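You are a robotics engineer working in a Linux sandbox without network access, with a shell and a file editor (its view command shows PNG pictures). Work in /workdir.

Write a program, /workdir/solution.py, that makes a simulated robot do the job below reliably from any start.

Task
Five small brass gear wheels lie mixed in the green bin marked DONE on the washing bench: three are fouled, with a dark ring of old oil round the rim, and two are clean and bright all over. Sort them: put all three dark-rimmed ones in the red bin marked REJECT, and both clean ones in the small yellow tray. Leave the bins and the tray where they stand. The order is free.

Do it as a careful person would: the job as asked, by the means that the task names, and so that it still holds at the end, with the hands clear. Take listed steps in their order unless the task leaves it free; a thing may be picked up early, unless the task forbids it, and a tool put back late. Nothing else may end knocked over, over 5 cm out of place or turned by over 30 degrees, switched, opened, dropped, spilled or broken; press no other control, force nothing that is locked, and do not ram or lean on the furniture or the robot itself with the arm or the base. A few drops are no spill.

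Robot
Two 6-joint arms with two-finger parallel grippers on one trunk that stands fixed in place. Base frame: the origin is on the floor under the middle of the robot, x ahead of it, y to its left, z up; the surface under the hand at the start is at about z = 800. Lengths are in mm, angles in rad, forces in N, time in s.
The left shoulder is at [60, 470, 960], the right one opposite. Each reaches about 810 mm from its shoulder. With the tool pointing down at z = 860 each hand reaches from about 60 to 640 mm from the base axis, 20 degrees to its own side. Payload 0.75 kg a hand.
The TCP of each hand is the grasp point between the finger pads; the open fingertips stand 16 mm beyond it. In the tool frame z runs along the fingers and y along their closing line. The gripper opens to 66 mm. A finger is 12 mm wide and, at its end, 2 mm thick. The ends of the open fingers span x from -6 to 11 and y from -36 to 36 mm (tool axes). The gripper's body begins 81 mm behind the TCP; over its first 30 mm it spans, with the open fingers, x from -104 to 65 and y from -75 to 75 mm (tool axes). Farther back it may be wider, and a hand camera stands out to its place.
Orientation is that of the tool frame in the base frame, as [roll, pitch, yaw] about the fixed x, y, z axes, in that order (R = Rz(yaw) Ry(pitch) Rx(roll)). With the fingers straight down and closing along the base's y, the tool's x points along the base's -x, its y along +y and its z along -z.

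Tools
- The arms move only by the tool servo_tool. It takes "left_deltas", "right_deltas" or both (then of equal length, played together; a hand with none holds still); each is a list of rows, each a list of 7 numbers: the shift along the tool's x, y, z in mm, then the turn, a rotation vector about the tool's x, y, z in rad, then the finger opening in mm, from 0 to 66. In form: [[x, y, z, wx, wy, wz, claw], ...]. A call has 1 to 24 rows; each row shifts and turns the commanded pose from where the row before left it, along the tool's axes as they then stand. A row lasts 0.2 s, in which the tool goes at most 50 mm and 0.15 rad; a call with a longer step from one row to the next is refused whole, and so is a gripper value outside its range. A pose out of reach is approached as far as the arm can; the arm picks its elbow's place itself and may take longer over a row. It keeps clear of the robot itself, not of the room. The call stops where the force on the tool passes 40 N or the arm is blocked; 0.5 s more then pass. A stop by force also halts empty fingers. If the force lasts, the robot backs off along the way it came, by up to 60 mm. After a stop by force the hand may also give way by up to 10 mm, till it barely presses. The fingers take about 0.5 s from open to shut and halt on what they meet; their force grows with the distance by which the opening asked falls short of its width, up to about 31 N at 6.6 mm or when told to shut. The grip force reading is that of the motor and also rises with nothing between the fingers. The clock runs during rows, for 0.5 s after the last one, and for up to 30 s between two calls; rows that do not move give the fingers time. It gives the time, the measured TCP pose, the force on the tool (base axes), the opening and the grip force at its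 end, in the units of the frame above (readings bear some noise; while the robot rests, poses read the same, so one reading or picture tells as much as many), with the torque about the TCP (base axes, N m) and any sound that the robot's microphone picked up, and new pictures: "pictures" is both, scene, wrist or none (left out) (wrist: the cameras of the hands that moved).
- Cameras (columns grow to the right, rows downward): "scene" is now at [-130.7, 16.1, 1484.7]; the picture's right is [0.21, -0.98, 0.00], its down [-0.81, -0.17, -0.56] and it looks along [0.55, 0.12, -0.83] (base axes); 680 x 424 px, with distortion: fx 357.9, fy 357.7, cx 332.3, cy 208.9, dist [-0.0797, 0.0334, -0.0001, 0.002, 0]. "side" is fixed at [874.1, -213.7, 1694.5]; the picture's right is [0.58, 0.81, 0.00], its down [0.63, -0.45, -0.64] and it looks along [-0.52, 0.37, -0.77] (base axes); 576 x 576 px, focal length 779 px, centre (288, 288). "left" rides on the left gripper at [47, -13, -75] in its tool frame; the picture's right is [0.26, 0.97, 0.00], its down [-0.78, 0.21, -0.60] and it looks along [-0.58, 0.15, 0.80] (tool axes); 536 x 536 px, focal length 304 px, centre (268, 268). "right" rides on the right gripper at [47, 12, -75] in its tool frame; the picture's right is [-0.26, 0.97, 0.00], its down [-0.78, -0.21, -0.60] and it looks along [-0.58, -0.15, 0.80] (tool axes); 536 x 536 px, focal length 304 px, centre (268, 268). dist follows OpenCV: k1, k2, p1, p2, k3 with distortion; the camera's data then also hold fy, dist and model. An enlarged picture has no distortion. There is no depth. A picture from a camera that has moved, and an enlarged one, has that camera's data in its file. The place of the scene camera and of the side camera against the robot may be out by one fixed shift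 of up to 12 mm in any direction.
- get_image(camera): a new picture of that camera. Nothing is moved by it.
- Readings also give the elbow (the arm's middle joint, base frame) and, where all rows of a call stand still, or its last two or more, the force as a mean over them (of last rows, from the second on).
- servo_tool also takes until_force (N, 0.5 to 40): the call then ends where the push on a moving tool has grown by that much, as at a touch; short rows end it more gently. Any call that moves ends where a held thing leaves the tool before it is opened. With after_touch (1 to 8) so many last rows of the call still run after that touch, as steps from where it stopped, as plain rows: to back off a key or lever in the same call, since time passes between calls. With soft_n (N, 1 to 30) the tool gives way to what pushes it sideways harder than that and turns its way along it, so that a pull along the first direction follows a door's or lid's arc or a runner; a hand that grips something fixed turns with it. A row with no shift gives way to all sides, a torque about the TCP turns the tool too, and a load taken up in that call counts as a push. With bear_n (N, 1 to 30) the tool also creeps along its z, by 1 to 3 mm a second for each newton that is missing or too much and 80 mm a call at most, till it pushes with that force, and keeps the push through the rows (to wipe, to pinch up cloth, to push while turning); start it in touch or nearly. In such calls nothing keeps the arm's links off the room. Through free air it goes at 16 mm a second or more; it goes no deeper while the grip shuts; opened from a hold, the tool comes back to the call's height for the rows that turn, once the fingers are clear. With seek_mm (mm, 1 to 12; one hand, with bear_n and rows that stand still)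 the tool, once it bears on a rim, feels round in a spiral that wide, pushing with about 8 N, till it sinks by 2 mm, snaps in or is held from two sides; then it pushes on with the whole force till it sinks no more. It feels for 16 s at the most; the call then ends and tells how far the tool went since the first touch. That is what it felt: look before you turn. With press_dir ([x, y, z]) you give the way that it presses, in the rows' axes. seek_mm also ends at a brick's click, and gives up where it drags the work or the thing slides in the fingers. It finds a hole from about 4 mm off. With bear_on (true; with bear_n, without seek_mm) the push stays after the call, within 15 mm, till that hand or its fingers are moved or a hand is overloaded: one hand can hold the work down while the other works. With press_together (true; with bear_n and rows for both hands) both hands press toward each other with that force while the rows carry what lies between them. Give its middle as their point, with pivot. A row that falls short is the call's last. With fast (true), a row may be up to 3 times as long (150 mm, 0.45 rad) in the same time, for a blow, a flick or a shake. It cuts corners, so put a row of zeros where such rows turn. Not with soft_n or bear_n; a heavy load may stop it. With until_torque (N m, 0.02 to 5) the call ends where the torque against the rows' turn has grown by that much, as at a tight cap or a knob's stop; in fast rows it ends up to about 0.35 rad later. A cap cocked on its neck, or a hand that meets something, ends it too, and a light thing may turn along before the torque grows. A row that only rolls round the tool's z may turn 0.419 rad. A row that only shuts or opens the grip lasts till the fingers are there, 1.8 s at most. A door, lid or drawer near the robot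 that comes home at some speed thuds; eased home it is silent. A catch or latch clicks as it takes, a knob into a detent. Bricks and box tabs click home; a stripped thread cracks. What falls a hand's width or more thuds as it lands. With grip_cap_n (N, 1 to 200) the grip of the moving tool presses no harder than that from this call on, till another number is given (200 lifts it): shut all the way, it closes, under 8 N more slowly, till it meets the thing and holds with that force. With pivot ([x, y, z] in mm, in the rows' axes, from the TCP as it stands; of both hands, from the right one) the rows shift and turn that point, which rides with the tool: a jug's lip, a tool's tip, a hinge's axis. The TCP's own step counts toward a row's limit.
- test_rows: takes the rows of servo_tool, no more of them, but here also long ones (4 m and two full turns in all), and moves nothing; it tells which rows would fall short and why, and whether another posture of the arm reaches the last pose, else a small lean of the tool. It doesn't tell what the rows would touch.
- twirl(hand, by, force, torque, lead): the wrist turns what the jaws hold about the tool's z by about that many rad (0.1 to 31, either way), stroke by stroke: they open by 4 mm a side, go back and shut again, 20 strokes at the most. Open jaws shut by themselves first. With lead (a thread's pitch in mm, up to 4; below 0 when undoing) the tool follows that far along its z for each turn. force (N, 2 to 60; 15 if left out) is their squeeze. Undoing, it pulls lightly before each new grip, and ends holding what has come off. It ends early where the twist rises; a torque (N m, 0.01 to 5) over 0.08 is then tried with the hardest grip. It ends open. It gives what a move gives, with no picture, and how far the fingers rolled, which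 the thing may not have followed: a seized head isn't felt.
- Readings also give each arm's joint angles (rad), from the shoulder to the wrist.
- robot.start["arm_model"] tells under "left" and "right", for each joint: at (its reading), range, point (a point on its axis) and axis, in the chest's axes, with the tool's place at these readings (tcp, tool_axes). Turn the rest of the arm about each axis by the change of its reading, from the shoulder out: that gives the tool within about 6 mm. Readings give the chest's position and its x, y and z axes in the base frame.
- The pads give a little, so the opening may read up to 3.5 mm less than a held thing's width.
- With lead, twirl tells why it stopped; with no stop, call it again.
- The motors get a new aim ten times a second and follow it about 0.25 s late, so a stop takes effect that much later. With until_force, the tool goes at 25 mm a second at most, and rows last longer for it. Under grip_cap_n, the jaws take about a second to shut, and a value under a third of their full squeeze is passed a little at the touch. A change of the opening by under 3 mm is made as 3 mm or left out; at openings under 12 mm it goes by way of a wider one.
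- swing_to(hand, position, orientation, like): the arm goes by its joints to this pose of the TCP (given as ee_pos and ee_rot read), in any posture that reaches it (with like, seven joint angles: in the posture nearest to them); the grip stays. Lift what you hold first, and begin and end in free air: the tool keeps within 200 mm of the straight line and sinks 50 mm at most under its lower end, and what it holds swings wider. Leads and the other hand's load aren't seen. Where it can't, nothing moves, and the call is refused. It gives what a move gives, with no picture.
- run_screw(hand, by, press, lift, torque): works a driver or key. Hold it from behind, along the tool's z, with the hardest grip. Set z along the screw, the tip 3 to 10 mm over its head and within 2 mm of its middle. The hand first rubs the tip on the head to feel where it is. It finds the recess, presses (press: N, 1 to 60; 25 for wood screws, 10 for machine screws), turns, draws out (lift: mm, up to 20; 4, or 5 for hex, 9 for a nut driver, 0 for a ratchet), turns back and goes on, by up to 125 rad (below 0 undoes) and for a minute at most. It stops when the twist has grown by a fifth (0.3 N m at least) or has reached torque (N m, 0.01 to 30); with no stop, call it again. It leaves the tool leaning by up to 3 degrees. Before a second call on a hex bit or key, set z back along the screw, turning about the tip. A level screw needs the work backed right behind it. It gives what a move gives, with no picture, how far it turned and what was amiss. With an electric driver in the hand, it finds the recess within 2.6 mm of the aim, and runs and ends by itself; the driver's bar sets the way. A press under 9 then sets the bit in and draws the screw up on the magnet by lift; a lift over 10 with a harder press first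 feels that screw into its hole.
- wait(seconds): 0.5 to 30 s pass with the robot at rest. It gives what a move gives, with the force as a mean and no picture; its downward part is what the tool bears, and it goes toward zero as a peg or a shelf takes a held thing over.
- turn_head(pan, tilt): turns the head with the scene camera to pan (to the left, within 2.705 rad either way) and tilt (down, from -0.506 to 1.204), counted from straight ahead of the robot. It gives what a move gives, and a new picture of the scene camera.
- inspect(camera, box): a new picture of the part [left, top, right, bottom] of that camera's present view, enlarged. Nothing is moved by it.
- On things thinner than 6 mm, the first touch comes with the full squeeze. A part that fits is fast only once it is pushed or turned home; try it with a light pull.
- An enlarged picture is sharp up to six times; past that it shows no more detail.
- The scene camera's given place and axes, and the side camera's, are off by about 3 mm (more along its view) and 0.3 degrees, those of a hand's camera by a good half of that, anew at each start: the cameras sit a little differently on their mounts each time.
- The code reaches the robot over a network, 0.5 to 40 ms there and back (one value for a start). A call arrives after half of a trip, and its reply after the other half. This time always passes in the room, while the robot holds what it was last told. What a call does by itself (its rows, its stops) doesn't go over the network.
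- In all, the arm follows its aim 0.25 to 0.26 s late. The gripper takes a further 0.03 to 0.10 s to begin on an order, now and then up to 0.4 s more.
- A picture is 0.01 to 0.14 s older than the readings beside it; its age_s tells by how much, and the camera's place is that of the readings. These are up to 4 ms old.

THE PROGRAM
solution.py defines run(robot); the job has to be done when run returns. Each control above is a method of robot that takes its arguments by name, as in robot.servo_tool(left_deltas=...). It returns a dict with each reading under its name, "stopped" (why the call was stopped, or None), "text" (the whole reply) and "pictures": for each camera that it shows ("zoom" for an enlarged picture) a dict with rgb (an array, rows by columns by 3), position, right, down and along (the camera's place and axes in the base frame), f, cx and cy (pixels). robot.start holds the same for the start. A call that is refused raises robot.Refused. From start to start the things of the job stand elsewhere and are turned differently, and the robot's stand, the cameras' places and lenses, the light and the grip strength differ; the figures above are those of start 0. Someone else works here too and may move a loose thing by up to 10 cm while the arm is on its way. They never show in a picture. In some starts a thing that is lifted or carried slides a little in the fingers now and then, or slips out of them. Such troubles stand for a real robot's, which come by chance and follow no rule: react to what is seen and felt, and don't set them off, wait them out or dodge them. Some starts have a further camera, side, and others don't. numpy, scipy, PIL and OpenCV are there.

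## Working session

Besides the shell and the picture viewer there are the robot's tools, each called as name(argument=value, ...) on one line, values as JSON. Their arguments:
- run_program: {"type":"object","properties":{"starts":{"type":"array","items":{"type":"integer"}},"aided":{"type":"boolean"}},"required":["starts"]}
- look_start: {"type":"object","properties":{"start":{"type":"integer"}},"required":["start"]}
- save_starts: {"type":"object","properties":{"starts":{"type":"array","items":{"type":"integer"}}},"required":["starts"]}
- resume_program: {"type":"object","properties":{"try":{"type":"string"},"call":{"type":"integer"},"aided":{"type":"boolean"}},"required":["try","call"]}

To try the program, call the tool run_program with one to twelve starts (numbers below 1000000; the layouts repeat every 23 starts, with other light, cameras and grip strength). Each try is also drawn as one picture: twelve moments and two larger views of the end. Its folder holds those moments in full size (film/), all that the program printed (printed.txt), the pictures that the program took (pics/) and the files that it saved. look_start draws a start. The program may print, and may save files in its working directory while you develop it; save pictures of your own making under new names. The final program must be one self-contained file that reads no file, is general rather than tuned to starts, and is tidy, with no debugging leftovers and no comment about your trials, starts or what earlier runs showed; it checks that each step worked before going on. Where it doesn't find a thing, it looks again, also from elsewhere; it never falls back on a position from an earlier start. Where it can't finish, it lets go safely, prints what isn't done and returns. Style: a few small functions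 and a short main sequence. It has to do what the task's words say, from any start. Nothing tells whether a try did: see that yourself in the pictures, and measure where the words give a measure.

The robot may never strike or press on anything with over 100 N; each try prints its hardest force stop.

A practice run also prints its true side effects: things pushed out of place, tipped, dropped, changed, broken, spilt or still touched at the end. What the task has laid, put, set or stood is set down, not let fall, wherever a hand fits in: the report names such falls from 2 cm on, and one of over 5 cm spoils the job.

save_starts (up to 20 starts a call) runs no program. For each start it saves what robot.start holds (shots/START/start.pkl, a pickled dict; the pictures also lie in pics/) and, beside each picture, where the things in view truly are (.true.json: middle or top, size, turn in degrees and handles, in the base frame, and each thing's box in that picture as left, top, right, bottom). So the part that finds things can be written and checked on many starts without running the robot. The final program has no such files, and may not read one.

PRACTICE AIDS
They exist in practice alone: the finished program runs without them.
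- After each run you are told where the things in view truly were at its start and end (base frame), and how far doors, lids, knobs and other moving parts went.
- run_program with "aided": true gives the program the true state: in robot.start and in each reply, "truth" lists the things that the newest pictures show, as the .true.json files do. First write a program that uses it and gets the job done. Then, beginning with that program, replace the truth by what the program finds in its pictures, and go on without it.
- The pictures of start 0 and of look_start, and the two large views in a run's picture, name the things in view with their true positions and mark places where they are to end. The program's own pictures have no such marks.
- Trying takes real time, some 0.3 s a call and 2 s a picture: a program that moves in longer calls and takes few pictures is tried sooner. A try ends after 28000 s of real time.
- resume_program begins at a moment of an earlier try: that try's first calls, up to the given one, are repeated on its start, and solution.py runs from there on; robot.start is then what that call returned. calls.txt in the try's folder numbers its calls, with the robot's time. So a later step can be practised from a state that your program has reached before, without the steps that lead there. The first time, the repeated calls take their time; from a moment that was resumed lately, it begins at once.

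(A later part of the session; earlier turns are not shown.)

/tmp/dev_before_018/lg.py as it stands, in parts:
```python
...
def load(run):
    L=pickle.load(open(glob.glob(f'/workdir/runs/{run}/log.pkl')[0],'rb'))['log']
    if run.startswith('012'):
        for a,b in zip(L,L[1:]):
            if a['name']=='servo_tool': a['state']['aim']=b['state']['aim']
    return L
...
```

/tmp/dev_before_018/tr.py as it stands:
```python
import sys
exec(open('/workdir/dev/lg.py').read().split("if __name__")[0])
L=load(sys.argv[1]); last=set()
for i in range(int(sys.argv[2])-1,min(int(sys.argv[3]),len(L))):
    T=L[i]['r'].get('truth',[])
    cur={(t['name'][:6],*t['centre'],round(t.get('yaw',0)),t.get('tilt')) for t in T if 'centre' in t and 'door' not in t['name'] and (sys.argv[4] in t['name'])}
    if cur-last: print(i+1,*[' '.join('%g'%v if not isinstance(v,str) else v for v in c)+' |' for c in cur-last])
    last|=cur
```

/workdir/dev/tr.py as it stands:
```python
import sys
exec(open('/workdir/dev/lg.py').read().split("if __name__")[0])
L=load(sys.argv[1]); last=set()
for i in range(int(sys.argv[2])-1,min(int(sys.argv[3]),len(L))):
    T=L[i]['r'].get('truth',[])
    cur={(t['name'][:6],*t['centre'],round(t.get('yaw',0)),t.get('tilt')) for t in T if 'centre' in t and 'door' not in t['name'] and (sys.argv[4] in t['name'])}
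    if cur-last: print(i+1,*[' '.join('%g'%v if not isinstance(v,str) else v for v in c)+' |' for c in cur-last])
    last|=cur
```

```bash
cd /workdir; cat dev/p_plan.py
```

```text
# ---------------------------------------------------------------- the shape and the reach of an arm
# A pose is [x, y, z, lean toward +x, lean toward +y, turn about the vertical] of the point between the fingertips.
# Above AIM_Z, its x and y tell where the tool points at that height: so the hand comes and goes along its own axis.

SHOULDER = {"left": np.array([60.0, 470.0, 960.0]), "right": np.array([60.0, -470.0, 960.0])}
LINK, WRIST_TO_TIPS, TCP_TO_TIPS = 303.0, 210.0, 10.0
MAX_STRETCH, AIM_Z = 590.0, GEAR_TOP_Z + 7
GRASP_OPENING, RELEASE_OPENING, SHUT_OPENING = 51.0, 42.0, 6.0


def tool_axes(pose):
    lean_x, lean_y, turn = np.reshape(pose, (-1, 6))[:, 3:].T
    leaned, turned = map(Rotation.from_rotvec, (np.c_[lean_y, -lean_x, 0 * turn], np.outer(turn, (0, 0, 1))))
    return ((leaned * turned).as_matrix() * (-1, 1, -1)).reshape(*np.shape(pose)[:-1], 3, 3)


def tips(pose):
    z = tool_axes(pose)[..., 2]
    return pose[..., :3] + np.maximum(pose[..., 2:3] - AIM_Z, 0) * z / z[..., 2:] * (1, 1, 0)


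def block(near, far):
    """Points along the edges of a block between two rectangles (x from, x to, y from, y to, z) in the tool frame."""
    near, far = (np.take(rectangle, [(0, 2, 4), (1, 2, 4), (1, 3, 4), (0, 3, 4)]) - (0, 0, TCP_TO_TIPS)
                 for rectangle in (near, far))
    edges = [*zip(near, np.roll(near, 1, 0)), *zip(near, far)]
    return np.vstack([np.linspace(a, b, int(np.linalg.norm(a - b) / 12) + 2) for a, b in edges])


def fingers(opening):
    half = opening / 2
    tip, middle, root = (-6, 6, half, half + 2, 16), (-28, 28, half, half + 28, -50), (-22, 22, half, half + 28, -79)
    finger = np.vstack([block(tip, middle), block(middle, root)])
    return np.vstack([finger, finger * (1, -1, 1)])


BODY_PARTS = (((-21, 21, -76, 76), -79, -110), ((41, 65, -22, 22), -75, -97),
              ((-115, -62, -22, 22), -88, -137), ((-42, 35, -35, 35), -100, -230))
BODY = np.vstack([block((*rectangle, near), (*rectangle, far)) for rectangle, near, far in BODY_PARTS])
BODY_TRACK = np.vstack([block((*rectangle, near), (*rectangle, -160)) for rectangle, near, _ in BODY_PARTS[:3]])


def placed(points, pose):
    return points @ np.swapaxes(tool_axes(pose), -1, -2) + tips(pose)[..., None, :]


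def posture(hand, pose):
    """How far the wrist is from the shoulder, how far it is bent and how far it is rolled."""
    x, y, z = np.moveaxis(tool_axes(pose), -1, 0)
    wrist = tips(pose) - WRIST_TO_TIPS * z - SHOULDER[hand]
    stretch, bearing = np.linalg.norm(wrist, axis=-1), np.arctan2(wrist[..., 1], wrist[..., 0])
    slope = np.arcsin(wrist[..., 2] / stretch) - np.arccos(np.minimum(stretch / (2 * LINK), 1))
    forearm = np.stack([np.cos(slope) * np.cos(bearing), np.cos(slope) * np.sin(bearing), np.sin(slope)], -1)
    hinge = np.cross(forearm, z)
    return stretch, np.arccos((forearm * z).sum(-1)), np.arctan2((hinge * x).sum(-1), (hinge * y).sum(-1))


def bearing(hand, xy):
    return np.arctan2(xy[..., 1] - SHOULDER[hand][1], xy[..., 0] - SHOULDER[hand][0])


def eased(hand, pose, back, reach):
    """The pose, leaned outward as far as the reach needs and, above the boxes, kept away from the cabinets."""
    pose, height = pose.copy(), max(pose[2] - AIM_Z, 0)
    most, way = reach - np.interp(height, (30, 130), (0, 25)), bearing(hand, pose[:2])
    pose[5] = np.clip(pose[5], way - 2.8, way + 2.8)
    for _ in range(5):
        pose[3:5] += spin(way)[:, 0] * max(posture(hand, pose)[0] - most, 0) / (WRIST_TO_TIPS + height)
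    pose[0] -= max(placed(BODY, pose)[:, 0].max() - back, 0) * np.clip((pose[2] - 870) / 50, 0, 1)
    return pose


# ---------------------------------------------------------------- choosing the moves

TOO_TIGHT, HOPELESS = 110.0, 300.0  # costs: about 2 and 10 mm less room than the hand needs


def tightness(room):
    return (np.maximum(18 - room, 0) / 4) ** 2 + 20 * np.maximum(2 - room, 0)


def room_for_hand(scene, poses, gear, opening=GRASP_OPENING):
    """How far the hand stays from the walls and from the gears other than `gear`."""
    parts = np.vstack([fingers(opening), BODY_TRACK])
    sway = np.maximum(-60 - parts[:, 2], 0).clip(max=25) / 6  # the body lies farther from where it is read
    return (scene.clearance(placed(parts, poses), gear) - sway).min(-1)


def poor_view(scene, poses, gear):
    """The cost of the hand camera seeing the gear at too much of a slant, or behind a wall, on the way down."""
    sight = tool_axes(poses) @ (47, 0, -120)
    slant = np.arctan2(np.linalg.norm(sight[:, :2], axis=1), sight[:, 2])
    line = np.c_[poses[:, :2], np.full(len(poses), GEAR_TOP_Z)] + np.multiply.outer(np.linspace(0.1, 0.9, 12), sight)
    return (np.maximum(slant - 0.88, 0) / 0.04) ** 2 + 5 * np.maximum(10 - scene.clearance(line, gear).min(0), 0)


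def best_pose(scene, hand, spots, gear=None, like=None, extra=lambda poses: 0, on_top=False):
    """The cost and the pose of the best way to have the fingers round `gear` or on top of it, or to set a gear down.

    It tries many poses at the spots, then ever finer changes of the best. `like` is a pose to stay close to.
    """
    opening, height, most_lift, most_roll, easy_roll = (
        (SHUT_OPENING, 6 + GEAR_HEIGHT, 3, 0.5, 0.3) if on_top else
        (GRASP_OPENING, 8, 3, 0.11, 0.08) if gear else (RELEASE_OPENING, 8, 12, 0.2, 0.08))
    wander = 2.5 if len(spots) > 1 and not gear else 0
    limits = np.array([np.inf, np.inf, most_lift, 0.65, most_roll, 2.7])

    def rate(trials):
        x, y, lift, pitch, roll, turn = trials.T
        turn = turn + bearing(hand, trials)
        z = scene.floor_at(trials[:, :2]) + height + np.abs(lift) + 5 * np.abs(pitch) + opening / 2 * np.abs(roll)
        lean = (pitch + 1j * roll) * np.exp(1j * turn)
        poses = np.c_[x, y, z, lean.real, lean.imag, turn]
        stretch, bend, twist = posture(hand, poses)
        reached = (stretch < MAX_STRETCH - 2) & (bend > 0.45) & (bend < 1.95) & (np.abs(twist) < 2.75)
        pads = placed(np.outer((-1, 1), (0, opening / 2, 0)), poses)[..., :2]
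        astride = np.any([box.holds(pads).sum(-1) == 1 for box in scene.found_boxes()], axis=0)
        usable = np.flatnonzero(reached & ~astride)[:1200]
        cost = (pitch / np.where(pitch > 0, 0.35, 0.2)) ** 2 + (roll / easy_roll) ** 2 + (4 * lift / most_lift) ** 2
        cost += (np.maximum(stretch - 550, 0) / 17) ** 2 + 0.1 * twist ** 2
        unlike = [(((poses - mishap) / (25, 25, 50, 0.4, 0.4, 0.4)) ** 2).sum(-1) for mishap in scene.mishaps]
        cost += 12 * np.tanh(sum(np.exp(-distance) for distance in unlike) / 3)
        if like is not None:
            cost += np.abs(turn - like[5])
        trials, poses, cost = trials[usable], poses[usable], cost[usable]
        cost += tightness(room_for_hand(scene, poses, gear, opening)) + extra(poses)
        cost += tightness(scene.back + 10 - placed(BODY, poses)[..., 0].max(-1))
        if gear:
            cost += poor_view(scene, poses, gear)
        else:
            cost += tightness(scene.clearance(poses[:, :3] * (1, 1, 0)) - GEAR_RADIUS)
        best = np.argsort(cost)[:25]
        return trials[best], poses[best], cost[best]

    random = np.random.default_rng(0)
    trials = np.c_[random.choice(spots, 12000), random.uniform(-1, 1, (12000, 4)) * limits[2:]]
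    for scale in (1.0, 0.8, 0.6, 0.4, 0.25, 0):
        trials, poses, cost = rate(trials)
        if not len(trials):
            return np.inf, None
        changes = random.normal(size=(12, *trials.shape)) * scale * (wander, wander, most_lift / 3, 0.08, 0.04, 0.15)
        trials = np.clip(np.vstack([trials, *(trials + changes)]), -limits, limits)
    return cost[0], poses[0]


def tool_lean(pose):
    return tool_axes(pose)[..., 2, :2]


def best_release(scene, hand, spots, grasp, like):
    """As best_pose; the gear should come down about as level as it was taken."""
    return best_pose(scene, hand, spots, None, like,
                     lambda poses: (np.linalg.norm(tool_lean(poses) - tool_lean(grasp), axis=-1) / 0.3) ** 3)


def best_touch(scene, hand, box, gear, like=None):
    """As best_pose, on top of the gear; the hand needs reach and room at the end of the slide as well."""
    def at_the_end(poses):
        ends = poses + np.r_[1.4 * box.way_in(gear.xy), 0, 0, 0, 0]
        overreach = np.maximum(posture(hand, ends)[0] - 565, 0)
        return (overreach / 6) ** 2 + tightness(room_for_hand(scene, ends, gear, SHUT_OPENING))

    return best_pose(scene, hand, [gear.xy], gear, like, at_the_end, on_top=True)


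def lies_cramped(scene, hand, gear):
    """Whether to slide the gear away from the walls first: if that eases the grasp, or if a try has just failed."""
    box = scene.box_at(gear.xy)
    if not box or gear.slides > 1 or np.linalg.norm(box.way_in(gear.xy)) < 10:
        return False
    here, there = (best_pose(scene, hand, [xy], gear)[0] for xy in (gear.xy, gear.xy + box.way_in(gear.xy)))
    return here > there + (-10 if gear.failures and not gear.slides else 4)


def relay_spot(scene, gear):
    """The cost and the place of the best spot for the gear, in the green bin or by it, that both hands can reach."""
    def farness(points):
        distances = np.array([np.linalg.norm(points[..., :2] - at[:2], axis=-1) for at in SHOULDER.values()])
        return ((np.maximum(distances - 590, 0) / 30) ** 2).sum(0)

    def exposure(points):
        """A gear that slips near the bench's front edge may go over it."""
        return (np.maximum(scene.back - 150 - points[..., 0], 0) / 30) ** 2 * ~green.holds(points[..., :2])

    green, red, yellow = scene.boxes.values()
    spots = np.array([(x, y) for x in np.arange(scene.back - 212, scene.back - 70, 12) for y in range(-156, 157, 12)])
    free = scene.clearance(np.c_[spots, np.zeros(len(spots))], gear) > GEAR_RADIUS + 12
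    spots = spots[free & (farness(spots) < 12) & ~red.holds(spots) & ~yellow.holds(spots)]
    options = [(np.inf, None)]
    for hand, some in product(SHOULDER, filter(len, (spots[green.holds(spots)], spots[~green.holds(spots)]))):
        _, pose = best_pose(scene, hand, some, gear, extra=lambda poses: farness(poses) + exposure(poses))
        if pose is not None:
            cost = sum(best_pose(scene, either, [pose[:2]], gear)[0] for either in SHOULDER)
            options.append((cost + exposure(pose), pose[:2]))
    return min(options, key=lambda option: option[0])


def next_move(scene):
    """The easiest move as (hand, gear, box, spots in the box's axes).

    A gear goes to its box or, where one hand can't do that well, to a spot from which the other hand takes it on.
    """
    gears, green = scene.unsorted(), scene.boxes["green"]
    homes = {gear.kind: scene.boxes[HOME[gear.kind]] for gear in gears}
    grasp = {(hand, gear): best_pose(scene, hand, [gear.xy], gear)[0] for hand, gear in product(SHOULDER, gears)}
    release = {(hand, kind): best_pose(scene, hand, homes[kind].world(homes[kind].slots()))[0]
               for hand, kind in product(SHOULDER, homes)}
    moves = [(cost + release[hand, gear.kind], hand, gear, homes[gear.kind], homes[gear.kind].slots())
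             for (hand, gear), cost in grasp.items()]
    for gear in gears if min(move[0] for move in moves) > 15 else []:
        detour, spot = relay_spot(scene, gear)
        moves += [(grasp[hand, gear] + detour + 8 + release[other, gear.kind], hand, gear, green, green.local([spot]))
                  for hand, other in permutations(SHOULDER) if spot is not None]
    return min(moves, key=lambda move: move[0] + 10 * move[2].failures)[1:]
```

```bash
cd /workdir; cat dev/p_act.py
```

```text
# ---------------------------------------------------------------- moving an arm

CARRY_Z, LOOK_Z = BENCH_Z + 158, BENCH_Z + 58
PARK = {"left": np.array([230.0, 600, 1050, 0, 0, 0]), "right": np.array([230.0, -600, 1050, 0, 0, 0])}


def at(pose, xy=None, z=None):
    return np.r_[pose[:2] if xy is None else xy, pose[2] if z is None else z, pose[3:]]


def steps_along(path):
    """The shift and the turn of the TCP from each pose to the next, in the tool's axes."""
    axes = tool_axes(np.array(path))
    shifts = np.einsum("nji,nj->ni", axes[:-1], np.diff(tips(np.array(path)) - TCP_TO_TIPS * axes[..., 2], axis=0))
    return np.c_[shifts, Rotation.from_matrix(np.swapaxes(axes[:-1], 1, 2) @ axes[1:]).as_rotvec()]


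class Arm:
    """Keeps track of the commanded pose (aim), since the rows count from it."""

    def __init__(self, robot, hand, scene):
        self.robot, self.hand, self.scene = robot, hand, scene
        self.reading, self.opening = robot.start, GRASP_OPENING
        self.aim = self.pose()

    def pose(self):
        axes = Rotation.from_euler("xyz", self.reading[f"{self.hand}_ee_rot"]).as_matrix()
        lean = axes[:2, 2] / np.sinc(np.arccos(np.clip(-axes[2, 2], -1, 1)) / np.pi)
        pose = np.r_[self.reading[f"{self.hand}_ee_pos"] + TCP_TO_TIPS * axes[:, 2], lean, 0]
        pose[:3] += pose[:3] - tips(pose)
        upright, way = tool_axes(pose).T @ axes, bearing(self.hand, pose)
        pose[5] = way + (np.arctan2(upright[0, 1], upright[0, 0]) - way + np.pi) % (2 * np.pi) - np.pi
        return pose

    def is_high(self):
        return self.pose()[2] > LOOK_Z + 40

    def width(self):
        return self.reading[f"{self.hand}_gripper_width"]

    def play(self, path, **options):
        """Takes the aim through the poses of the path and tells whether it got to the end."""
        for first in range(0, len(path), 24):
            poses = path[first:first + 24]
            rows = [[*map(float, step), float(self.opening)] for step in steps_along([self.aim, *poses])]
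            try:
                self.reading = self.robot.servo_tool(**{f"{self.hand}_deltas": rows}, pictures="none", **options)
            except self.robot.Refused as refusal:
                raise Trouble(f"a move of the {self.hand} hand was refused") from refusal
            self.aim = self.pose() if self.reading["stopped"] else poses[-1]
            if self.scene.held and self.width() < 10:
                self.scene.held = None
                raise Trouble(f"the gear slipped out of the {self.hand} hand")
            if self.reading["stopped"]:
                return False
        return True

    def path_to(self, goal, stride, reach):
        """Poses along a line to the goal, a row apart and closer at both ends."""
        least = int(np.max(np.abs(goal - self.aim) / (stride, stride, stride, 0.08, 0.08, 0.12))) + 1
        for count in range(least, least + 60):
            shares = np.r_[0, (np.arange(count) + 0.5) / count, 1] if count > 1 else np.array([0, 1])
            line = self.aim + np.outer(shares, goal - self.aim)
            path = np.array([eased(self.hand, pose, self.scene.back, reach) for pose in line])
            path += np.outer(1 - shares, self.aim - path[0])
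            if np.all(np.linalg.norm(steps_along(path).reshape(-1, 2, 3), axis=-1) < (48, 0.145)):
                return path[1:]
        raise Trouble(f"the {self.hand} hand has no smooth way there")

    def move(self, goal, stride=36.0):
        """With the arm nearly straight, the joints' friction alone can stop a move; it then goes on, bent more."""
        for reach in MAX_STRETCH - np.array([0, 12, 24]):
            if self.play(self.path_to(goal, stride, reach)):
                return
            if posture(self.hand, self.aim)[0] < 560:
                break
        raise Trouble(f"the {self.hand} hand was stopped")

    def lower(self, goal):
        """Goes down to the goal by the readings, as the soft joints rest off the aim; returns how far short it ends."""
        def corrected(miss):
            return np.r_[self.aim[:3] + miss, goal[3:]]

        if np.linalg.norm(goal[:2] - self.pose()[:2]) > 4:
            self.move(corrected(np.r_[goal[:2] - self.pose()[:2], 0]), 15.0)
        self.move(at(corrected(goal[:3] - self.pose()[:3]), z=goal[2] - 6), 15.0)
        for attempt in range(4):
            miss = np.clip(goal[:3] - self.pose()[:3], -12, 12)
            if np.linalg.norm(miss) < 2 or attempt > 1 and miss[2] > -3:
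                break
            height = self.pose()[2]
            self.move(corrected(miss), 15.0)
            if miss[2] < -4 and self.pose()[2] > height + 0.35 * miss[2]:  # it bears on something
                break
        return self.pose()[2] - goal[2]

    def rise(self):
        if self.aim[2] < CARRY_Z - 1:
            self.move(at(self.aim, z=CARRY_Z), 20.0)

    def drag(self, shift, highest):
        """Bears lightly on what is under the fingertips, draws it along unless it is too high, and lifts off.

        Returns how far the fingertips went along.
        """
        start = self.pose()[:2]
        track = [at(self.aim, self.aim[:2] + share * shift) for share in np.linspace(0.05, 1, 20)]
        if self.play([self.aim] * 20, bear_n=6) and self.pose()[2] < highest:
            self.play(track, bear_n=6, press_dir=(-tool_axes(self.aim)[2]).tolist())
        self.aim = end = self.pose()
        lifted = at(end, z=LOOK_Z + 5)
        self.move(at(lifted, end[:2] + (tips(end) - tips(lifted))[:2]), 15.0)
        self.rise()
        self.regain_aim()
        return end[:2] - start

    def regain_aim(self):
        """Bearing moves the commanded pose by an unknown amount; a swing to the aim makes the two agree again."""
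        axes = tool_axes(self.aim)
        with suppress(self.robot.Refused):
            self.reading = self.robot.swing_to(
                hand=self.hand, position=(tips(self.aim) - TCP_TO_TIPS * axes[:, 2]).tolist(),
                orientation=Rotation.from_matrix(axes).as_euler("xyz").tolist(),
                like=list(self.reading[f"{self.hand}_joint angles"]))

    def travel(self, goal):
        self.rise()
        self.move(at(goal, z=max(goal[2], CARRY_Z)))

    def park(self):
        """Takes the hand out to its side, with further tries if it is stopped on the way."""
        for _ in range(3):
            if np.abs(self.aim - PARK[self.hand]).max() > 1:
                with suppress(Trouble):
                    self.travel(PARK[self.hand])

    def set_opening(self, opening):
        self.opening = opening
        self.play([self.aim] * 3)

    def picture(self):
        """A picture of the hand camera, with the gear in the fingers blacked out."""
        picture = dict(self.robot.get_image(camera=self.hand)["pictures"][self.hand])
        if self.scene.held:
            gear = tips(self.pose())
            radius = picture["f"] * 27 / np.linalg.norm(gear - picture["position"])
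            centre = tuple(map(int, project(picture, gear)))
            picture["rgb"] = cv2.circle(picture["rgb"].copy(), centre, int(radius), (0, 0, 0), -1)
        return picture


# ---------------------------------------------------------------- looking

def shifted(picture, offset, drop=0.0):
    return {**picture, "position": picture["position"] + np.r_[offset, -drop]}


def scene_picture(robot, scene, pan=0.0):
    reply = robot.turn_head(pan=pan, tilt=0.8) if "head pan, tilt" in robot.start else robot.get_image(camera="scene")
    return shifted(reply["pictures"]["scene"], scene.offset)


def plausible(scene, gears):
    """The gears that lie over the bench and not in a wall."""
    return [gear for gear in gears if scene.back - 275 < gear.xy[0] < scene.back + 90
            and all(box.clearance(np.r_[gear.xy, 0]) > 3 for box in scene.found_boxes())]


def note_boxes(scene, picture, boxes):
    """A box that is partly hidden gets a new place only if the picture speaks against its old one."""
    for box in boxes:
        pose, seen, wrong = find_box(picture, box)
        if wrong < 0.15 and seen > 0.5 and (seen > 0.8 or box.xy is None or refit_box(picture, box)[2] > wrong + 0.08):
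            scene.put_box(box, pose)


def zoom_on(robot, scene, picture, centre):
    """The gears in an enlarged picture of a square of the bench."""
    corners = np.array([(*(centre + (x, y)), GEAR_TOP_Z) for x in (-170, 170) for y in (-170, 170)])
    pixels = np.clip(project(picture, corners), 0, np.array(picture["rgb"].shape[1::-1]) - 1)
    if np.ptp(pixels, axis=0).min() < 20:
        return []
    zoom = robot.inspect(camera="scene", box=[int(v) for v in (*pixels.min(0), *pixels.max(0))])["pictures"]["zoom"]
    return plausible(scene, find_gears(shifted(zoom, scene.offset), centre, 160))


def survey(robot, scene, pan=0.0, places=()):
    """Finds the boxes with the scene camera, and the gears in and around them and at the further places."""
    picture = scene_picture(robot, scene, pan)
    note_boxes(scene, picture, scene.boxes.values())
    seen = []
    for centre in [*(box.xy for box in scene.found_boxes()), *places]:
        seen += [gear for gear in zoom_on(robot, scene, picture, centre)
                 if all(apart(gear, other) > 20 for other in seen if other.shows != "lump")]
    scene.note(seen, within=np.inf)
    scene.landmarks = seen
    return seen


def look_at_gears(scene, arm):
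    """Returns the gears that the hand camera sees; from close by they may show at a slightly different height.

    From high up, the hand's unknown tilt shifts them all, and that shift is taken off; and a gear that mirrors a
    wall and shows as a mere lump counts as still there.
    """
    picture, pose, high = arm.picture(), arm.pose(), arm.is_high()
    for drop in (0, 7, -7):
        seen = plausible(scene, find_gears(shifted(picture, (0, 0), drop), pose[:2], 110))
        if scene.held or any(np.linalg.norm(gear.xy - pose[:2]) < 30 and gear.shows != "lump" for gear in seen):
            error = scene.align(seen, 1 if high else 2)
            for gear in seen:
                gear.xy = gear.xy - error * high
            return scene.note(seen, in_passing=True)
    seen = plausible(scene, find_gears(picture, pose[:2], 110))
    glimpsed = [gear for gear, lump in product(scene.gears, seen) if high and apart(gear, lump) < 20]
    return scene.note(seen, in_passing=True) + glimpsed


def look_at_box(scene, arm, box):
    """Refines the box's place by the hand camera, or finds it anew if it fits badly; returns the gears seen in it."""
    picture = arm.picture()
    if arm.is_high() and refit_box(picture, box)[2] > (0.1 if box.hidden else 0.28):
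        note_boxes(scene, picture, [box])
    pose, _, wrong = refit_box(picture, box)
    if wrong > 0.28:
        raise Trouble(f"the {box.colour} box isn't where it was")
    scene.put_box(box, pose)
    return scene.note([gear for gear in find_gears(picture, box.xy, box.length / 2) if box.holds(gear.xy, 10)])


def look(scene, arm, box):
    """The green bin is too like the bench from close by, so the gears alone are the landmarks there."""
    return look_at_gears(scene, arm) if box is None or box.colour == "green" else look_at_box(scene, arm, box)


def peek(scene, arms, xy):
    """Looks down on a place with the camera of the nearer hand."""
    arm = take_turn(arms, "left" if xy[1] > 0 else "right")
    way = bearing(arm.hand, xy)
    arm.opening = 66
    with suppress(Trouble):
        arm.travel(np.r_[xy - 40 * spin(way)[:, 0], CARRY_Z + 30, 0, 0, way])
    picture = arm.picture()
    for box in scene.boxes.values():
        if box.xy is None:
            note_boxes(scene, picture, [box])
            box.hidden = box.xy is not None
    seen = plausible(scene, find_gears(picture, xy, 150))
    scene.note(seen, within=np.inf)
    return seen


def take_turn(arms, hand):
    """Parks any other arm and returns this one."""
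    for arm in arms.values():
        if arm.hand != hand:
            arm.park()
    return arms.get(hand)


def take_stock(robot, scene, arms):
    """Looks with the hands out of the way; whatever is missing then is looked for from closer by and farther round.

    When all seems done but walls hide some of the gears, it looks into every box from above.
    """
    take_turn(arms, None)
    seen = [*survey(robot, scene)]
    unconfirmed = not scene.unsorted() and sum(gear.shows != "lump" for gear in seen) < len(scene.gears)
    for box in reversed(scene.found_boxes()):
        if unconfirmed or not scene.complete():
            seen += peek(scene, arms, box.xy)
    for side in (1, -1):
        places = [np.array([scene.back - 120, side * y]) for y in (100, 350, 600)]
        if not scene.complete():
            take_turn(arms, None)
            seen += survey(robot, scene, 0.4 * side, places)
        for xy in places:
            if not scene.complete():
                seen += peek(scene, arms, xy)
    scene.guess(seen)


# ---------------------------------------------------------------- taking a gear and setting it down

def hover(scene, arm, box, choose, limit):
    """Goes over the pose that choose(like) gives, looks and chooses anew; after a big change it looks again."""
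    cost, pose = choose(arm.aim if scene.held else None)
    limit, change = np.clip(cost + 30, TOO_TIGHT, limit), np.inf
    for _ in range(3):
        if cost > limit or change < 30:
            break
        arm.travel(pose)
        if scene.held:
            note_boxes(scene, scene_picture(arm.robot, scene), [box])
        seen = look(scene, arm, box)
        before, (cost, pose) = pose, choose(pose)
        change = np.linalg.norm(pose[:2] - before[:2]) if cost <= limit else np.inf
    if cost > limit:
        raise Trouble(f"the {arm.hand} hand has no room to get there")
    if abs(pose[5] - before[5]) > 0.15 or change > 10:
        arm.travel(pose)
    return pose, seen


def look_closely(scene, arm, box, pose, gear):
    """Goes down over the gear, a step farther if it doesn't show, and tells whether it does."""
    for z in (LOOK_Z - 4, GEAR_TOP_Z + 14):
        arm.move(at(pose, gear.xy, z), 20.0)
        if gear in look(scene, arm, box):
            return True
    return False


def still_fits(scene, pose, gear):
    """Whether the pose, shifted to where the gear has since been seen, is still good."""
    shift = np.linalg.norm(gear.xy - pose[:2])
    return shift < 12 or shift < 25 and room_for_hand(scene, at(pose, gear.xy), gear) > 0


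def approach(scene, arm, box, gear, choose):
    """Hovers over the gear, makes sure that it is there, and returns the chosen pose."""
    pose, seen = hover(scene, arm, box, choose, HOPELESS)
    if gear not in seen and not (box and look_closely(scene, arm, box, pose, gear)):
        scene.gears.remove(gear)
        raise Trouble(f"the {gear.kind} gear isn't where it was")
    return pose


def slide_free(scene, arm, box, gear):
    """Slides the gear away from the walls with the shut fingertips on its top, and looks where it has got to."""
    gear.slides += 1
    arm.opening = SHUT_OPENING
    pose = approach(scene, arm, box, gear, lambda like: best_touch(scene, arm.hand, box, gear, like))
    shift = box.way_in(gear.xy)
    look_closely(scene, arm, box, pose, gear)
    if np.linalg.norm(gear.xy - pose[:2]) > 30:
        raise Trouble(f"the {gear.kind} gear has moved")
    arm.lower(at(pose, gear.xy, pose[2] + 20))
    gear.xy, gear.close = gear.xy + arm.drag(1.15 * shift, pose[2] + 11), False
    arm.set_opening(GRASP_OPENING)
    if gear not in look(scene, arm, box):
        raise Trouble(f"the {gear.kind} gear isn't seen where it was slid to")


def pick_up(scene, arm, gear):
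    """Takes the gear and returns the pose in which it was taken."""
    box, gear.slides = scene.box_at(gear.xy), 0
    arm.opening = GRASP_OPENING
    pose = approach(scene, arm, box, gear, lambda like: best_pose(scene, arm.hand, [gear.xy], gear, like))
    for _ in range(3):
        look_closely(scene, arm, box, pose, gear)
        if not still_fits(scene, pose, gear):
            raise Trouble(f"the {gear.kind} gear has moved")
        short = arm.lower(at(pose, gear.xy))
        scene.note(find_gears(arm.picture(), gear.xy, 15))
        off = (gear.xy - arm.pose()[:2]) @ spin(pose[5])
        if abs(off[0]) < 5.5 and abs(off[1]) < 7 and short < 4:
            break
    if short > 8:
        raise Trouble(f"something is in the way of the {arm.hand} hand")
    arm.set_opening(SHUT_OPENING)
    if not (12 if gear.shows == "lump" else 28) < arm.width() < 37.2:
        gear.shows, gear.close = "lump", False
        arm.set_opening(GRASP_OPENING)
        raise Trouble(f"the {arm.hand} hand missed the gear")
    scene.gears.remove(gear)
    scene.held = gear
    return pose


def put_down(scene, arm, box, spots, grasp):
    """Sets the gear down at one of the spots, given in the box's axes, and looks whether it lies there."""
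    pose, _ = hover(scene, arm, box, lambda like: best_release(scene, arm.hand, box.world(spots), grasp, like),
                    TOO_TIGHT)
    spot = box.local(pose[:2])
    arm.move(at(pose, z=LOOK_Z), 20.0)
    look(scene, arm, box)
    if np.linalg.norm(box.world(spot) - pose[:2]) > 25:
        raise Trouble(f"the {box.colour} box has moved")
    if arm.lower(at(pose, box.world(spot))) > 9:
        raise Trouble("something is in the way of the gear")
    gear, scene.held = scene.held, None
    gear.xy, gear.failures = arm.pose()[:2], 0
    scene.gears.append(gear)
    arm.set_opening(RELEASE_OPENING)
    arm.rise()
    arm.set_opening(66)
    if gear not in look(scene, arm, box) and gear.shows != "lump":
        scene.gears.remove(gear)
        raise Trouble(f"the {gear.kind} gear isn't seen where it was set down")


def put_back(scene, arm, grasp):
    """Lets the gear go where it was taken or, if the way there is blocked, as far down as the hand gets."""
    with suppress(Trouble):
        arm.travel(grasp)
    with suppress(Trouble):
        arm.lower(at(arm.aim, z=grasp[2]))
    scene.held = None
    arm.set_opening(RELEASE_OPENING)


def note_mishap(scene, arm, trouble):
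    print(f"Trouble: {trouble}.")
    scene.mishaps.append(at(arm.aim, z=GEAR_TOP_Z))


def carry(scene, arm, gear, box, spots):
    """Takes a gear to the box; where it can't be set down there, it goes back into the green bin."""
    grasp, green = pick_up(scene, arm, gear), scene.boxes["green"]
    for box, spots in [(box, spots)] * 2 + [(green, green.slots())] * 3:
        try:
            return put_down(scene, arm, box, spots, grasp)
        except Trouble as trouble:
            if not scene.held:
                raise
            note_mishap(scene, arm, trouble)
    put_back(scene, arm, grasp)
    raise Trouble("the gear went back to where it was")


# ---------------------------------------------------------------- the job

MOST_MOVES = 32


def try_move(scene, arms):
    """Makes the easiest move and tells whether it worked."""
    hand, gear, box, spots = next_move(scene)
    try:
        if lies_cramped(scene, hand, gear):
            box = scene.box_at(gear.xy)
            hand = min(arms, key=lambda either: best_touch(scene, either, box, gear)[0] + 2 * (either != hand))
            slide_free(scene, take_turn(arms, hand), box, gear)
        else:
            carry(scene, take_turn(arms, hand), gear, box, spots)
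    except Trouble as trouble:
        note_mishap(scene, arms[hand], trouble)
        gear.failures += 1
        return False
    return True


def report(scene):
    for colour, box in scene.boxes.items():
        if box.xy is None:
            print(f"Not done: the {colour} box wasn't found.")
    for kind, count in COUNT.items():
        done = sum(gear.kind == kind and gear not in scene.unsorted() for gear in scene.gears)
        print(f"{'Done' if done == count else 'Not done'}: {done} of {count} {kind} gears are in the {HOME[kind]} box.")


def run(robot):
    scene = Scene()
    arms = {hand: Arm(robot, hand, scene) for hand in SHOULDER}
    on_track = False
    for _ in range(MOST_MOVES):
        if not on_track or not scene.unsorted():
            take_stock(robot, scene, arms)
        if len(scene.found_boxes()) < len(scene.boxes) or not scene.unsorted():
            break
        on_track = try_move(scene, arms)
    take_turn(arms, None)
    report(scene)
```

```bash
cd /workdir; cat dev/hook.py; cat dev/lg.py; cat dev/ev.py; ls runs | tail -8; tail -20 runs/030_start11/printed.txt; python3 dev/ev.py 030_start5 030_start11
```

```text
# ---- development hook
import sys as _sys, pickle as _pickle, traceback as _tb
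np.set_printoptions(precision=1, suppress=True)
_LOG = []
class _Spy:
    def __init__(s, robot): s._r = robot; s.start = robot.start; s.Refused = robot.Refused
    def __getattr__(s, name):
        f = getattr(s._r, name)
        def call(**k):
            r = f(**k)
            st = _state()
            if name == 'servo_tool' and st and 'poses' in _sys._getframe(1).f_locals: st['aim'][next(n for n in k if n.endswith('_deltas'))[:-7]] = _sys._getframe(1).f_locals['poses'][-1].copy()
            e = {n: v for n, v in r.items() if n not in ('text', 'pictures')}
            e['pictures'] = {n: {**{a: b for a, b in p.items() if a != 'rgb'}, 'jpg': cv2.imencode('.png', np.asarray(p['rgb']))[1]} for n, p in r.get('pictures', {}).items()}
            _LOG.append(dict(name=name, args=k, r=e, where=[fr.name for fr in _tb.extract_stack()[:-1]][-5:], state=st))
            if r.get('stopped'): print('   STOP call', len(_LOG), r['stopped'][:150])
            return r
        return call
_ARMS = []
_init = Arm.__init__
def _arm_init(s, *a): _init(s, *a); _ARMS.append(s)
Arm.__init__ = _arm_init
def _state():
    if not _ARMS: return None
    sc = _ARMS[-1].scene
    return dict(aim={a.hand: a.aim.copy() for a in _ARMS[-2:]}, load={a.hand: sc.held is not None for a in _ARMS[-2:]}, gears=[(g.kind, g.xy.copy(), g.shows) for g in sc.gears], boxes={n: (None if b.xy is None else (*b.xy, b.yaw)) for n, b in sc.boxes.items()}, offset=sc.offset.copy(), back=sc.back)
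_run = run
def run(robot):
    _LOG.clear()
    try: _run(_Spy(robot))
    finally: _pickle.dump(dict(start_truth=robot.start.get('truth'), log=_LOG), open('log.pkl', 'wb'))
_next_move = next_move
def next_move(scene):
    m = _next_move(scene)
    print(len(_LOG), m[0], m[1].kind, m[1].xy.round(), '->', m[2].colour, m[2].world(m[3][0]).round() if len(m[3]) == 1 else '')
    return m
_slide = slide_free
def slide_free(scene, arm, box, gear):
    print('   slide', arm.hand, len(_LOG), gear.shows); _slide(scene, arm, box, gear); print('   slid to', gear.xy.round())
import sys,pickle
exec(open('/workdir/dev/p_see.py').read()+open('/workdir/dev/p_scene.py').read()+open('/workdir/dev/p_plan.py').read())
import glob
sys.path.insert(0,'/workdir/dev'); from mont import mont
np.set_printoptions(precision=1,suppress=True,linewidth=200)
def load(run):
    L=pickle.load(open(glob.glob(f'/workdir/runs/{run}/log.pkl')[0],'rb'))['log']
    if run.startswith('012'):
        for a,b in zip(L,L[1:]):
            if a['name']=='servo_tool': a['state']['aim']=b['state']['aim']
    return L
def pic(e):
    p=dict(next(iter(e['r']['pictures'].values()))); p['rgb']=cv2.imdecode(p['jpg'],1); return p
def line(i,e):
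    w='/'.join(x for x in e['where'] if x not in('call','run','play','move','<module>','try_move','carry'))
    if e['name']!='servo_tool': return f"{i+1} {e['name']} {w}"
    h='left' if 'left_deltas' in e['args'] else 'right'; r=e['r']; aim=e['state']['aim'][h]
    R=Rotation.from_euler('xyz',r[h+'_ee_rot']).as_matrix(); tips=r[h+'_ee_pos']+10*R[:,2]; F=np.array(r[h+'_contact_force'])
    return f"{i+1} {h[0]} {w} n{len(e['args'][h+'_deltas'])} aim{aim[:3].round()} {np.degrees(aim[3:]).round()} s{posture(h,aim)[0]:.0f} err{(tips-aim[:3]).round()} F{F.round()} {np.linalg.norm(F):.0f} w{r[h+'_gripper_width']}"+(' STOP' if r['stopped'] else '')
if __name__=='__main__':
    L=load(sys.argv[1]); a,b=int(sys.argv[2]),int(sys.argv[3])
    for i in range(a-1,min(b,len(L))):
        print(line(i,L[i]))
        if L[i]['r'].get('stopped'): print('   ',L[i]['r']['stopped'])
# bin movements, with what was believed at the time
import sys
exec(open('/workdir/dev/lg.py').read().split("if __name__")[0])
for run in sys.argv[1:]:
    L=load(run); last={}
    for i,e in enumerate(L):
        for t in e['r'].get('truth',[]):
            if t['name'] in('parts bin','kit tray') and 'centre' in t:
                k={200:'green',140:'red',110:'yellow'}.get(int(round(t['size'][0],-1)),'?'); v=np.array([*t['centre'],t.get('yaw',0),t.get('tilt',0)])
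                if k in last and np.abs(v-last[k]).max()>2.5:
                    b=e['state']['boxes'].get(k)
                    print(run[4:],k,(v-last[k]).round(),'believed off',None if b is None else (np.array(b[:2])-last[k][:2]).round(),'%.0f'%((np.degrees(b[2])-last[k][3]+45)%90-45) if b else '','|',line(i,e).replace('try_move/','').replace('carry/','')[:120])
                    last[k]=v
                last.setdefault(k,v)
029_start11
029_start19
029_start22
029_start3
030_start11
030_start14
030_start20
030_start5
   slid to [486.  56.]
248 left fouled [486.  56.] -> red 
   STOP call 265 stopped in row 5 (left hand): the held thing left the tool; the commanded pose is now the measured one
Trouble: the gear slipped out of the left hand.
306 right clean [306.  28.] -> yellow 
   slide left 307 teeth
   slid to [310.  26.]
322 right clean [310.  26.] -> yellow 
   slide left 322 teeth
   slid to [309.  28.]
337 right clean [309.  28.] -> yellow 
   STOP call 345 stopped in row 1 (right hand): the force on the tool passed its limit at 40 N (the readings are from after the stop); the commanded pose is now the me
Trouble: the right hand was stopped.
351 right clean [311.  27.] -> yellow 
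   slide left 351 teeth
   slid to [337.  80.]
366 right clean [337.  80.] -> yellow 
Trouble: the clean gear isn't seen where it was set down.
Done: 3 of 3 fouled gears are in the red box.
Not done: 1 of 2 clean gears are in the yellow box.
start5 green [-1. 14.  0.  0.  0.] believed off [-5. -0.] -0 | 62 l _run/lower n3 aim[546. 233. 854.] [  35.   30. -176.] s499 err[-26. -42.  11.] F[ 14. -27.  14.] 34 w5.2
start5 yellow [-6.  9.  0.  1.  0.] believed off [1. 2.] 1 | 184 l put_down/rise n9 aim[456. -83. 958.] [ 20. -25. -44.] s520 err[-55.  70. -33.] F[ 11. -16.  -3.] 20 w42.3
start5 green [-5. -4.  0. -1.  0.] believed off [-5. -1.] -0 | 195 l slide_free/slide_free/lower n1 aim[376. 106. 855.] [-21. -19. -88.] s498 err[ 18.  18. -22.] F[18. -6.  0.] 19 w7.
start5 yellow [-8.  9.  0. -1.  0.] believed off [1. 1.] 1 | 224 l put_down/rise n9 aim[411. -55. 958.] [  6. -20. -60.] s549 err[-16.  49. -30.] F[ 12. -17.  -2.] 22 w42.0
start11 red [ 0.  8.  0. -1.  0.] believed off [0. 8.] -3 | 265 l put_down/lower n5 aim[448. 466. 808.] [ 4. 13. 82.] s380 err[ 3. -4.  8.] F[-3. -1.  2.] 4 w8.2 STOP
```

```bash
cd /workdir; python3 dev/lg.py 030_start5 170 188; echo; python3 dev/lg.py 030_start11 380 420;  python3 dev/tr.py 030_start11 380 420 brass; cat dev/show.py
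```

```text
170 l pick_up/lower n1 aim[553. 228. 812.] [14. 15. 56.] s534 err[ 1. -1.  2.] F[ 14. -11.  13.] 22 w50.8
171 get_image pick_up/picture
172 l pick_up/set_opening n3 aim[553. 228. 812.] [14. 15. 56.] s534 err[-1.  1.  2.] F[-3.  2. 12.] 13 w34.8
173 l hover/travel/rise n9 aim[553. 228. 958.] [14. 15. 56.] s561 err[-39. -35. -35.] F[ 1. -0. -9.] 9 w34.8
174 l put_down/hover/travel n16 aim[459. -86. 958.] [ 21. -24. -41.] s524 err[-54.  66. -34.] F[ 14. -20.  -1.] 25 w34.8
175 turn_head put_down/hover/scene_picture
176 get_image put_down/hover/look/look_at_box/picture
177 l put_down n7 aim[459. -86. 858.] [ 20. -25. -44.] s560 err[-15.  20. -12.] F[-15.  20.  -0.] 25 w34.8
178 get_image put_down/look/look_at_box/picture
179 l put_down/lower n1 aim[467. -99. 858.] [ 20. -25. -44.] s574 err[-15.  21. -14.] F[-16.  22.   0.] 28 w34.8
180 l put_down/lower n5 aim[ 467. -100.  810.] [ 20. -25. -44.] s590 err[-1. -1.  6.] F[-15.  22.  11.] 29 w34.5
181 l put_down/lower n1 aim[459. -88. 811.] [ 20. -25. -44.] s577 err[ 3. -5.  5.] F[ 17. -23.   9.] 30 w34.2
182 l put_down/lower n1 aim[456. -83. 811.] [ 20. -25. -44.] s571 err[ 2. -5.  5.] F[ 16. -23.   9.] 29 w34.2
183 l put_down/set_opening n3 aim[456. -83. 811.] [ 20. -25. -44.] s571 err[ 2. -5.  5.] F[ 1. -4.  0.] 4 w42.3
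184 l put_down/rise n9 aim[456. -83. 958.] [ 20. -25. -44.] s520 err[-55.  70. -33.] F[ 11. -16.  -3.] 20 w42.3
185 l put_down/set_opening n3 aim[456. -83. 958.] [ 20. -25. -44.] s520 err[-55.  70. -33.] F[ 6. -8.  3.] 10 w66.1
186 get_image put_down/look/look_at_box/picture
187 l approach/hover/travel n11 aim[388. 119. 958.] [-22. -19. -92.] s549 err[ 51.  56. -16.] F[-18.   8.  -3.] 20 w7.2
188 get_image approach/hover/look/look_at_gears/picture

380 r put_down/hover/travel n24 aim[430. -52. 958.] [14.  7. 75.] s513 err[-34. -13. -14.] F[12. 19. -0.] 22 w34.0
381 r put_down/hover/travel n17 aim[ 501. -129.  958.] [ 27.   1. 188.] s473 err[-68.  -1. -13.] F[11. 15. -1.] 19 w34.0
382 turn_head put_down/hover/scene_picture
383 get_image put_down/hover/look/look_at_box/picture
384 r put_down n7 aim[ 495. -137.  858.] [ 24.   3. 183.] s472 err[-16.   0.   2.] F[-10.  -9.   1.] 13 w34.0
385 get_image put_down/look/look_at_box/picture
386 r put_down/lower n1 aim[ 493. -142.  858.] [ 24.   3. 183.] s467 err[-14.   3.  -1.] F[6. 6. 1.] 9 w34.0
387 r put_down/lower n5 aim[ 493. -145.  808.] [ 24.   3. 183.] s469 err[ 4.  7. 17.] F[-7. -6. 11.] 14 w34.3
388 r put_down/lower n1 aim[ 489. -147.  798.] [ 24.   3. 183.] s464 err[ 8.  9. 21.] F[ 4.  3. 16.] 17 w34.3
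389 r put_down/lower n1 aim[ 484. -149.  793.] [ 24.   3. 183.] s459 err[13. 11. 25.] F[14. 12. 16.] 24 w34.0
390 r put_down/set_opening n3 aim[ 484. -149.  793.] [ 24.   3. 183.] s459 err[ 9.  7. 17.] F[ 5.  3. 12.] 13 w42.2
391 r put_down/rise n10 aim[ 484. -149.  958.] [ 24.   3. 183.] s453 err[-57.  -7. -12.] F[ 6.  5. -5.] 9 w42.2
392 r put_down/set_opening n3 aim[ 484. -149.  958.] [ 24.   3. 183.] s453 err[-58.  -8. -12.] F[ 3.  1. -7.] 8 w66.0
393 get_image put_down/look/look_at_box/picture
394 r take_turn/park/travel n24 aim[ 263. -542. 1038.] [ 3.  0. 24.] s347 err[-11.   2.  -5.] F[-5.  3. -9.] 10 w66.0
395 r take_turn/park/travel n4 aim[ 230. -600. 1050.] [0. 0. 0.] s369 err[ 0.  5. -5.] F[-6.  7. -8.] 12 w66.0
396 turn_head _run/take_stock/survey/scene_picture
397 inspect _run/take_stock/survey/zoom_on
398 inspect _run/take_stock/survey/zoom_on
399 inspect _run/take_stock/survey/zoom_on
400 r take_stock/peek/travel n14 aim[ 425. -159.  988.] [ 0.  0. 39.] s536 err[ 1. -2.  2.] F[-11. -10.  -4.] 15 w66.0
401 get_image _run/take_stock/peek/picture
402 r take_turn/park/travel n14 aim[ 230. -600. 1050.] [0. 0. 0.] s369 err[-0.  4. -6.] F[-5.  5. -8.] 10 w66.0
403 l take_stock/peek/travel n7 aim[396. 423. 988.] [ 0.  0. -8.] s414 err[-5.  1. -6.] F[-13.   2.  -3.] 14 w65.6
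404 get_image _run/take_stock/peek/picture
405 l take_stock/peek/travel n10 aim[380. 133. 988.] [  0.   0. -46.] s522 err[-2.  3. -6.] F[-13.  14.  -7.] 21 w65.6
406 get_image _run/take_stock/peek/picture
407 l take_turn/park/travel n14 aim[ 230.  600. 1050.] [0. 0. 0.] s369 err[-1. -2. -4.] F[ -6.  -6. -10.] 13 w65.6
408 turn_head _run/take_stock/survey/scene_picture
409 inspect _run/take_stock/survey/zoom_on
410 inspect _run/take_stock/survey/zoom_on
411 inspect _run/take_stock/survey/zoom_on
412 inspect _run/take_stock/survey/zoom_on
413 inspect _run/take_stock/survey/zoom_on
414 inspect _run/take_stock/survey/zoom_on
415 l take_stock/peek/travel n15 aim[381. 129. 988.] [  0.   0. -47.] s525 err[-1.  3. -6.] F[-14.  15.  -7.] 22 w65.6
416 get_image _run/take_stock/peek/picture
417 l take_stock/peek/travel n8 aim[370. 363. 988.] [  0.   0. -19.] s406 err[-1. -2. -9.] F[15. -5.  4.] 17 w65.6
418 get_image _run/take_stock/peek/picture
419 l take_stock/peek/travel n8 aim[371. 586. 988.] [ 0.  0. 20.] s408 err[-4. -2. -4.] F[-13.  -6.  -6.] 15 w65.6
420 get_image _run/take_stock/peek/picture
380 brass  464 -150 811 -96 0 | brass  398 -68 944 -132 25 |
381 brass  436 -131 942 -20 13 |
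384 brass  482 -138 857 -24 11 |
386 brass  482 -140 854 -24 11 |
387 brass  498 -139 823 -22 12 | brass  464 -150 812 -96 3 |
388 brass  498 -139 818 -25 29 | brass  463 -150 811 -96 0 |
389 brass  498 -139 818 -25 28 |
390 brass  498 -140 818 -24 28 |
391 brass  498 -146 818 -7 27 | brass  462 -151 811 -96 0 |
import sys
exec(open('/workdir/dev/lg.py').read().split("if __name__")[0])
L=load(sys.argv[1]); ims=[]
for a in sys.argv[3:]:
    i=int(a)-1
    while not L[i]['r']['pictures']: i+=1
    im=pic(L[i])['rgb']; k=int(sys.argv[2])/im.shape[0]; im=cv2.resize(im,None,fx=k,fy=k,interpolation=cv2.INTER_AREA)
    cv2.putText(im,str(i+1),(3,16),0,0.6,(255,0,255),2); ims.append(im)
mont(ims,max(1,1500//max(i.shape[1] for i in ims)),'/workdir/pics/a.png')
```

```bash
cd /workdir; python3 dev/show.py 030_start11 490 383 385 393 401; python3 - <<'E'
exec(open('/workdir/dev/lg.py').read().split("if __name__")[0])
L=load('030_start11')
for i in (378,381,382,383,384,385,386,392,393,401,402):
    s=L[i]['state']; print(i+1,[(k,xy.round(),sh) for k,xy,sh in s['gears']], np.round(s['boxes']['yellow'],1), [ (t['centre'],t.get('yaw')) for t in L[i]['r'].get('truth',[]) if t['name']=='kit tray'])
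E
```

```text
379 [('fouled', array([431., 423.]), 'ring'), ('fouled', array([419., 386.]), 'ring'), ('clean', array([ 465., -134.]), 'teeth'), ('fouled', array([447., 491.]), 'lump')] [ 469.4 -133.1    0.3] [([466.0, -147.0, 820.0], -163.0)]
382 [('fouled', array([431., 423.]), 'ring'), ('fouled', array([419., 386.]), 'ring'), ('clean', array([ 465., -134.]), 'teeth'), ('fouled', array([447., 491.]), 'lump')] [ 469.4 -133.1    0.3] [([466.0, -147.0, 820.0], -163.0)]
383 [('fouled', array([431., 423.]), 'ring'), ('fouled', array([419., 386.]), 'ring'), ('clean', array([ 465., -134.]), 'teeth'), ('fouled', array([447., 491.]), 'lump')] [ 469.  -132.6    0.3] [([466.0, -147.0, 820.0], -163.0)]
384 [('fouled', array([431., 423.]), 'ring'), ('fouled', array([419., 386.]), 'ring'), ('clean', array([ 460., -141.]), 'teeth'), ('fouled', array([447., 491.]), 'lump')] [ 464.5 -140.1    0.3] [([466.0, -147.0, 820.0], -163.0)]
385 [('fouled', array([431., 423.]), 'ring'), ('fouled', array([419., 386.]), 'ring'), ('clean', array([ 460., -141.]), 'teeth'), ('fouled', array([447., 491.]), 'lump')] [ 464.5 -140.1    0.3] [([466.0, -147.0, 820.0], -163.0)]
386 [('fouled', array([431., 423.]), 'ring'), ('fouled', array([419., 386.]), 'ring'), ('clean', array([ 457., -144.]), 'teeth'), ('fouled', array([447., 491.]), 'lump')] [ 461.5 -143.1    0.3] [([466.0, -147.0, 820.0], -163.0)]
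387 [('fouled', array([431., 423.]), 'ring'), ('fouled', array([419., 386.]), 'ring'), ('clean', array([ 457., -144.]), 'teeth'), ('fouled', array([447., 491.]), 'lump')] [ 461.5 -143.1    0.3] [([466.0, -147.0, 820.0], -163.0)]
393 [('fouled', array([431., 423.]), 'ring'), ('fouled', array([419., 386.]), 'ring'), ('clean', array([ 457., -144.]), 'teeth'), ('fouled', array([447., 491.]), 'lump'), ('clean', array([ 497., -138.]), 'teeth')] [ 461.5 -143.1    0.3] [([465.0, -148.0, 820.0], -163.0)]
394 [('fouled', array([431., 423.]), 'ring'), ('fouled', array([419., 386.]), 'ring'), ('clean', array([ 459., -147.]), 'teeth'), ('fouled', array([447., 491.]), 'lump')] [ 461.5 -144.6    0.2] []
402 [('fouled', array([431., 423.]), 'ring'), ('fouled', array([419., 386.]), 'ring'), ('clean', array([ 462., -147.]), 'teeth'), ('fouled', array([448., 491.]), 'lump')] [ 469.7 -133.7    0.3] []
403 [('fouled', array([431., 423.]), 'ring'), ('fouled', array([419., 386.]), 'ring'), ('clean', array([ 462., -147.]), 'teeth'), ('fouled', array([448., 491.]), 'lump')] [ 469.7 -133.7    0.3] []
```

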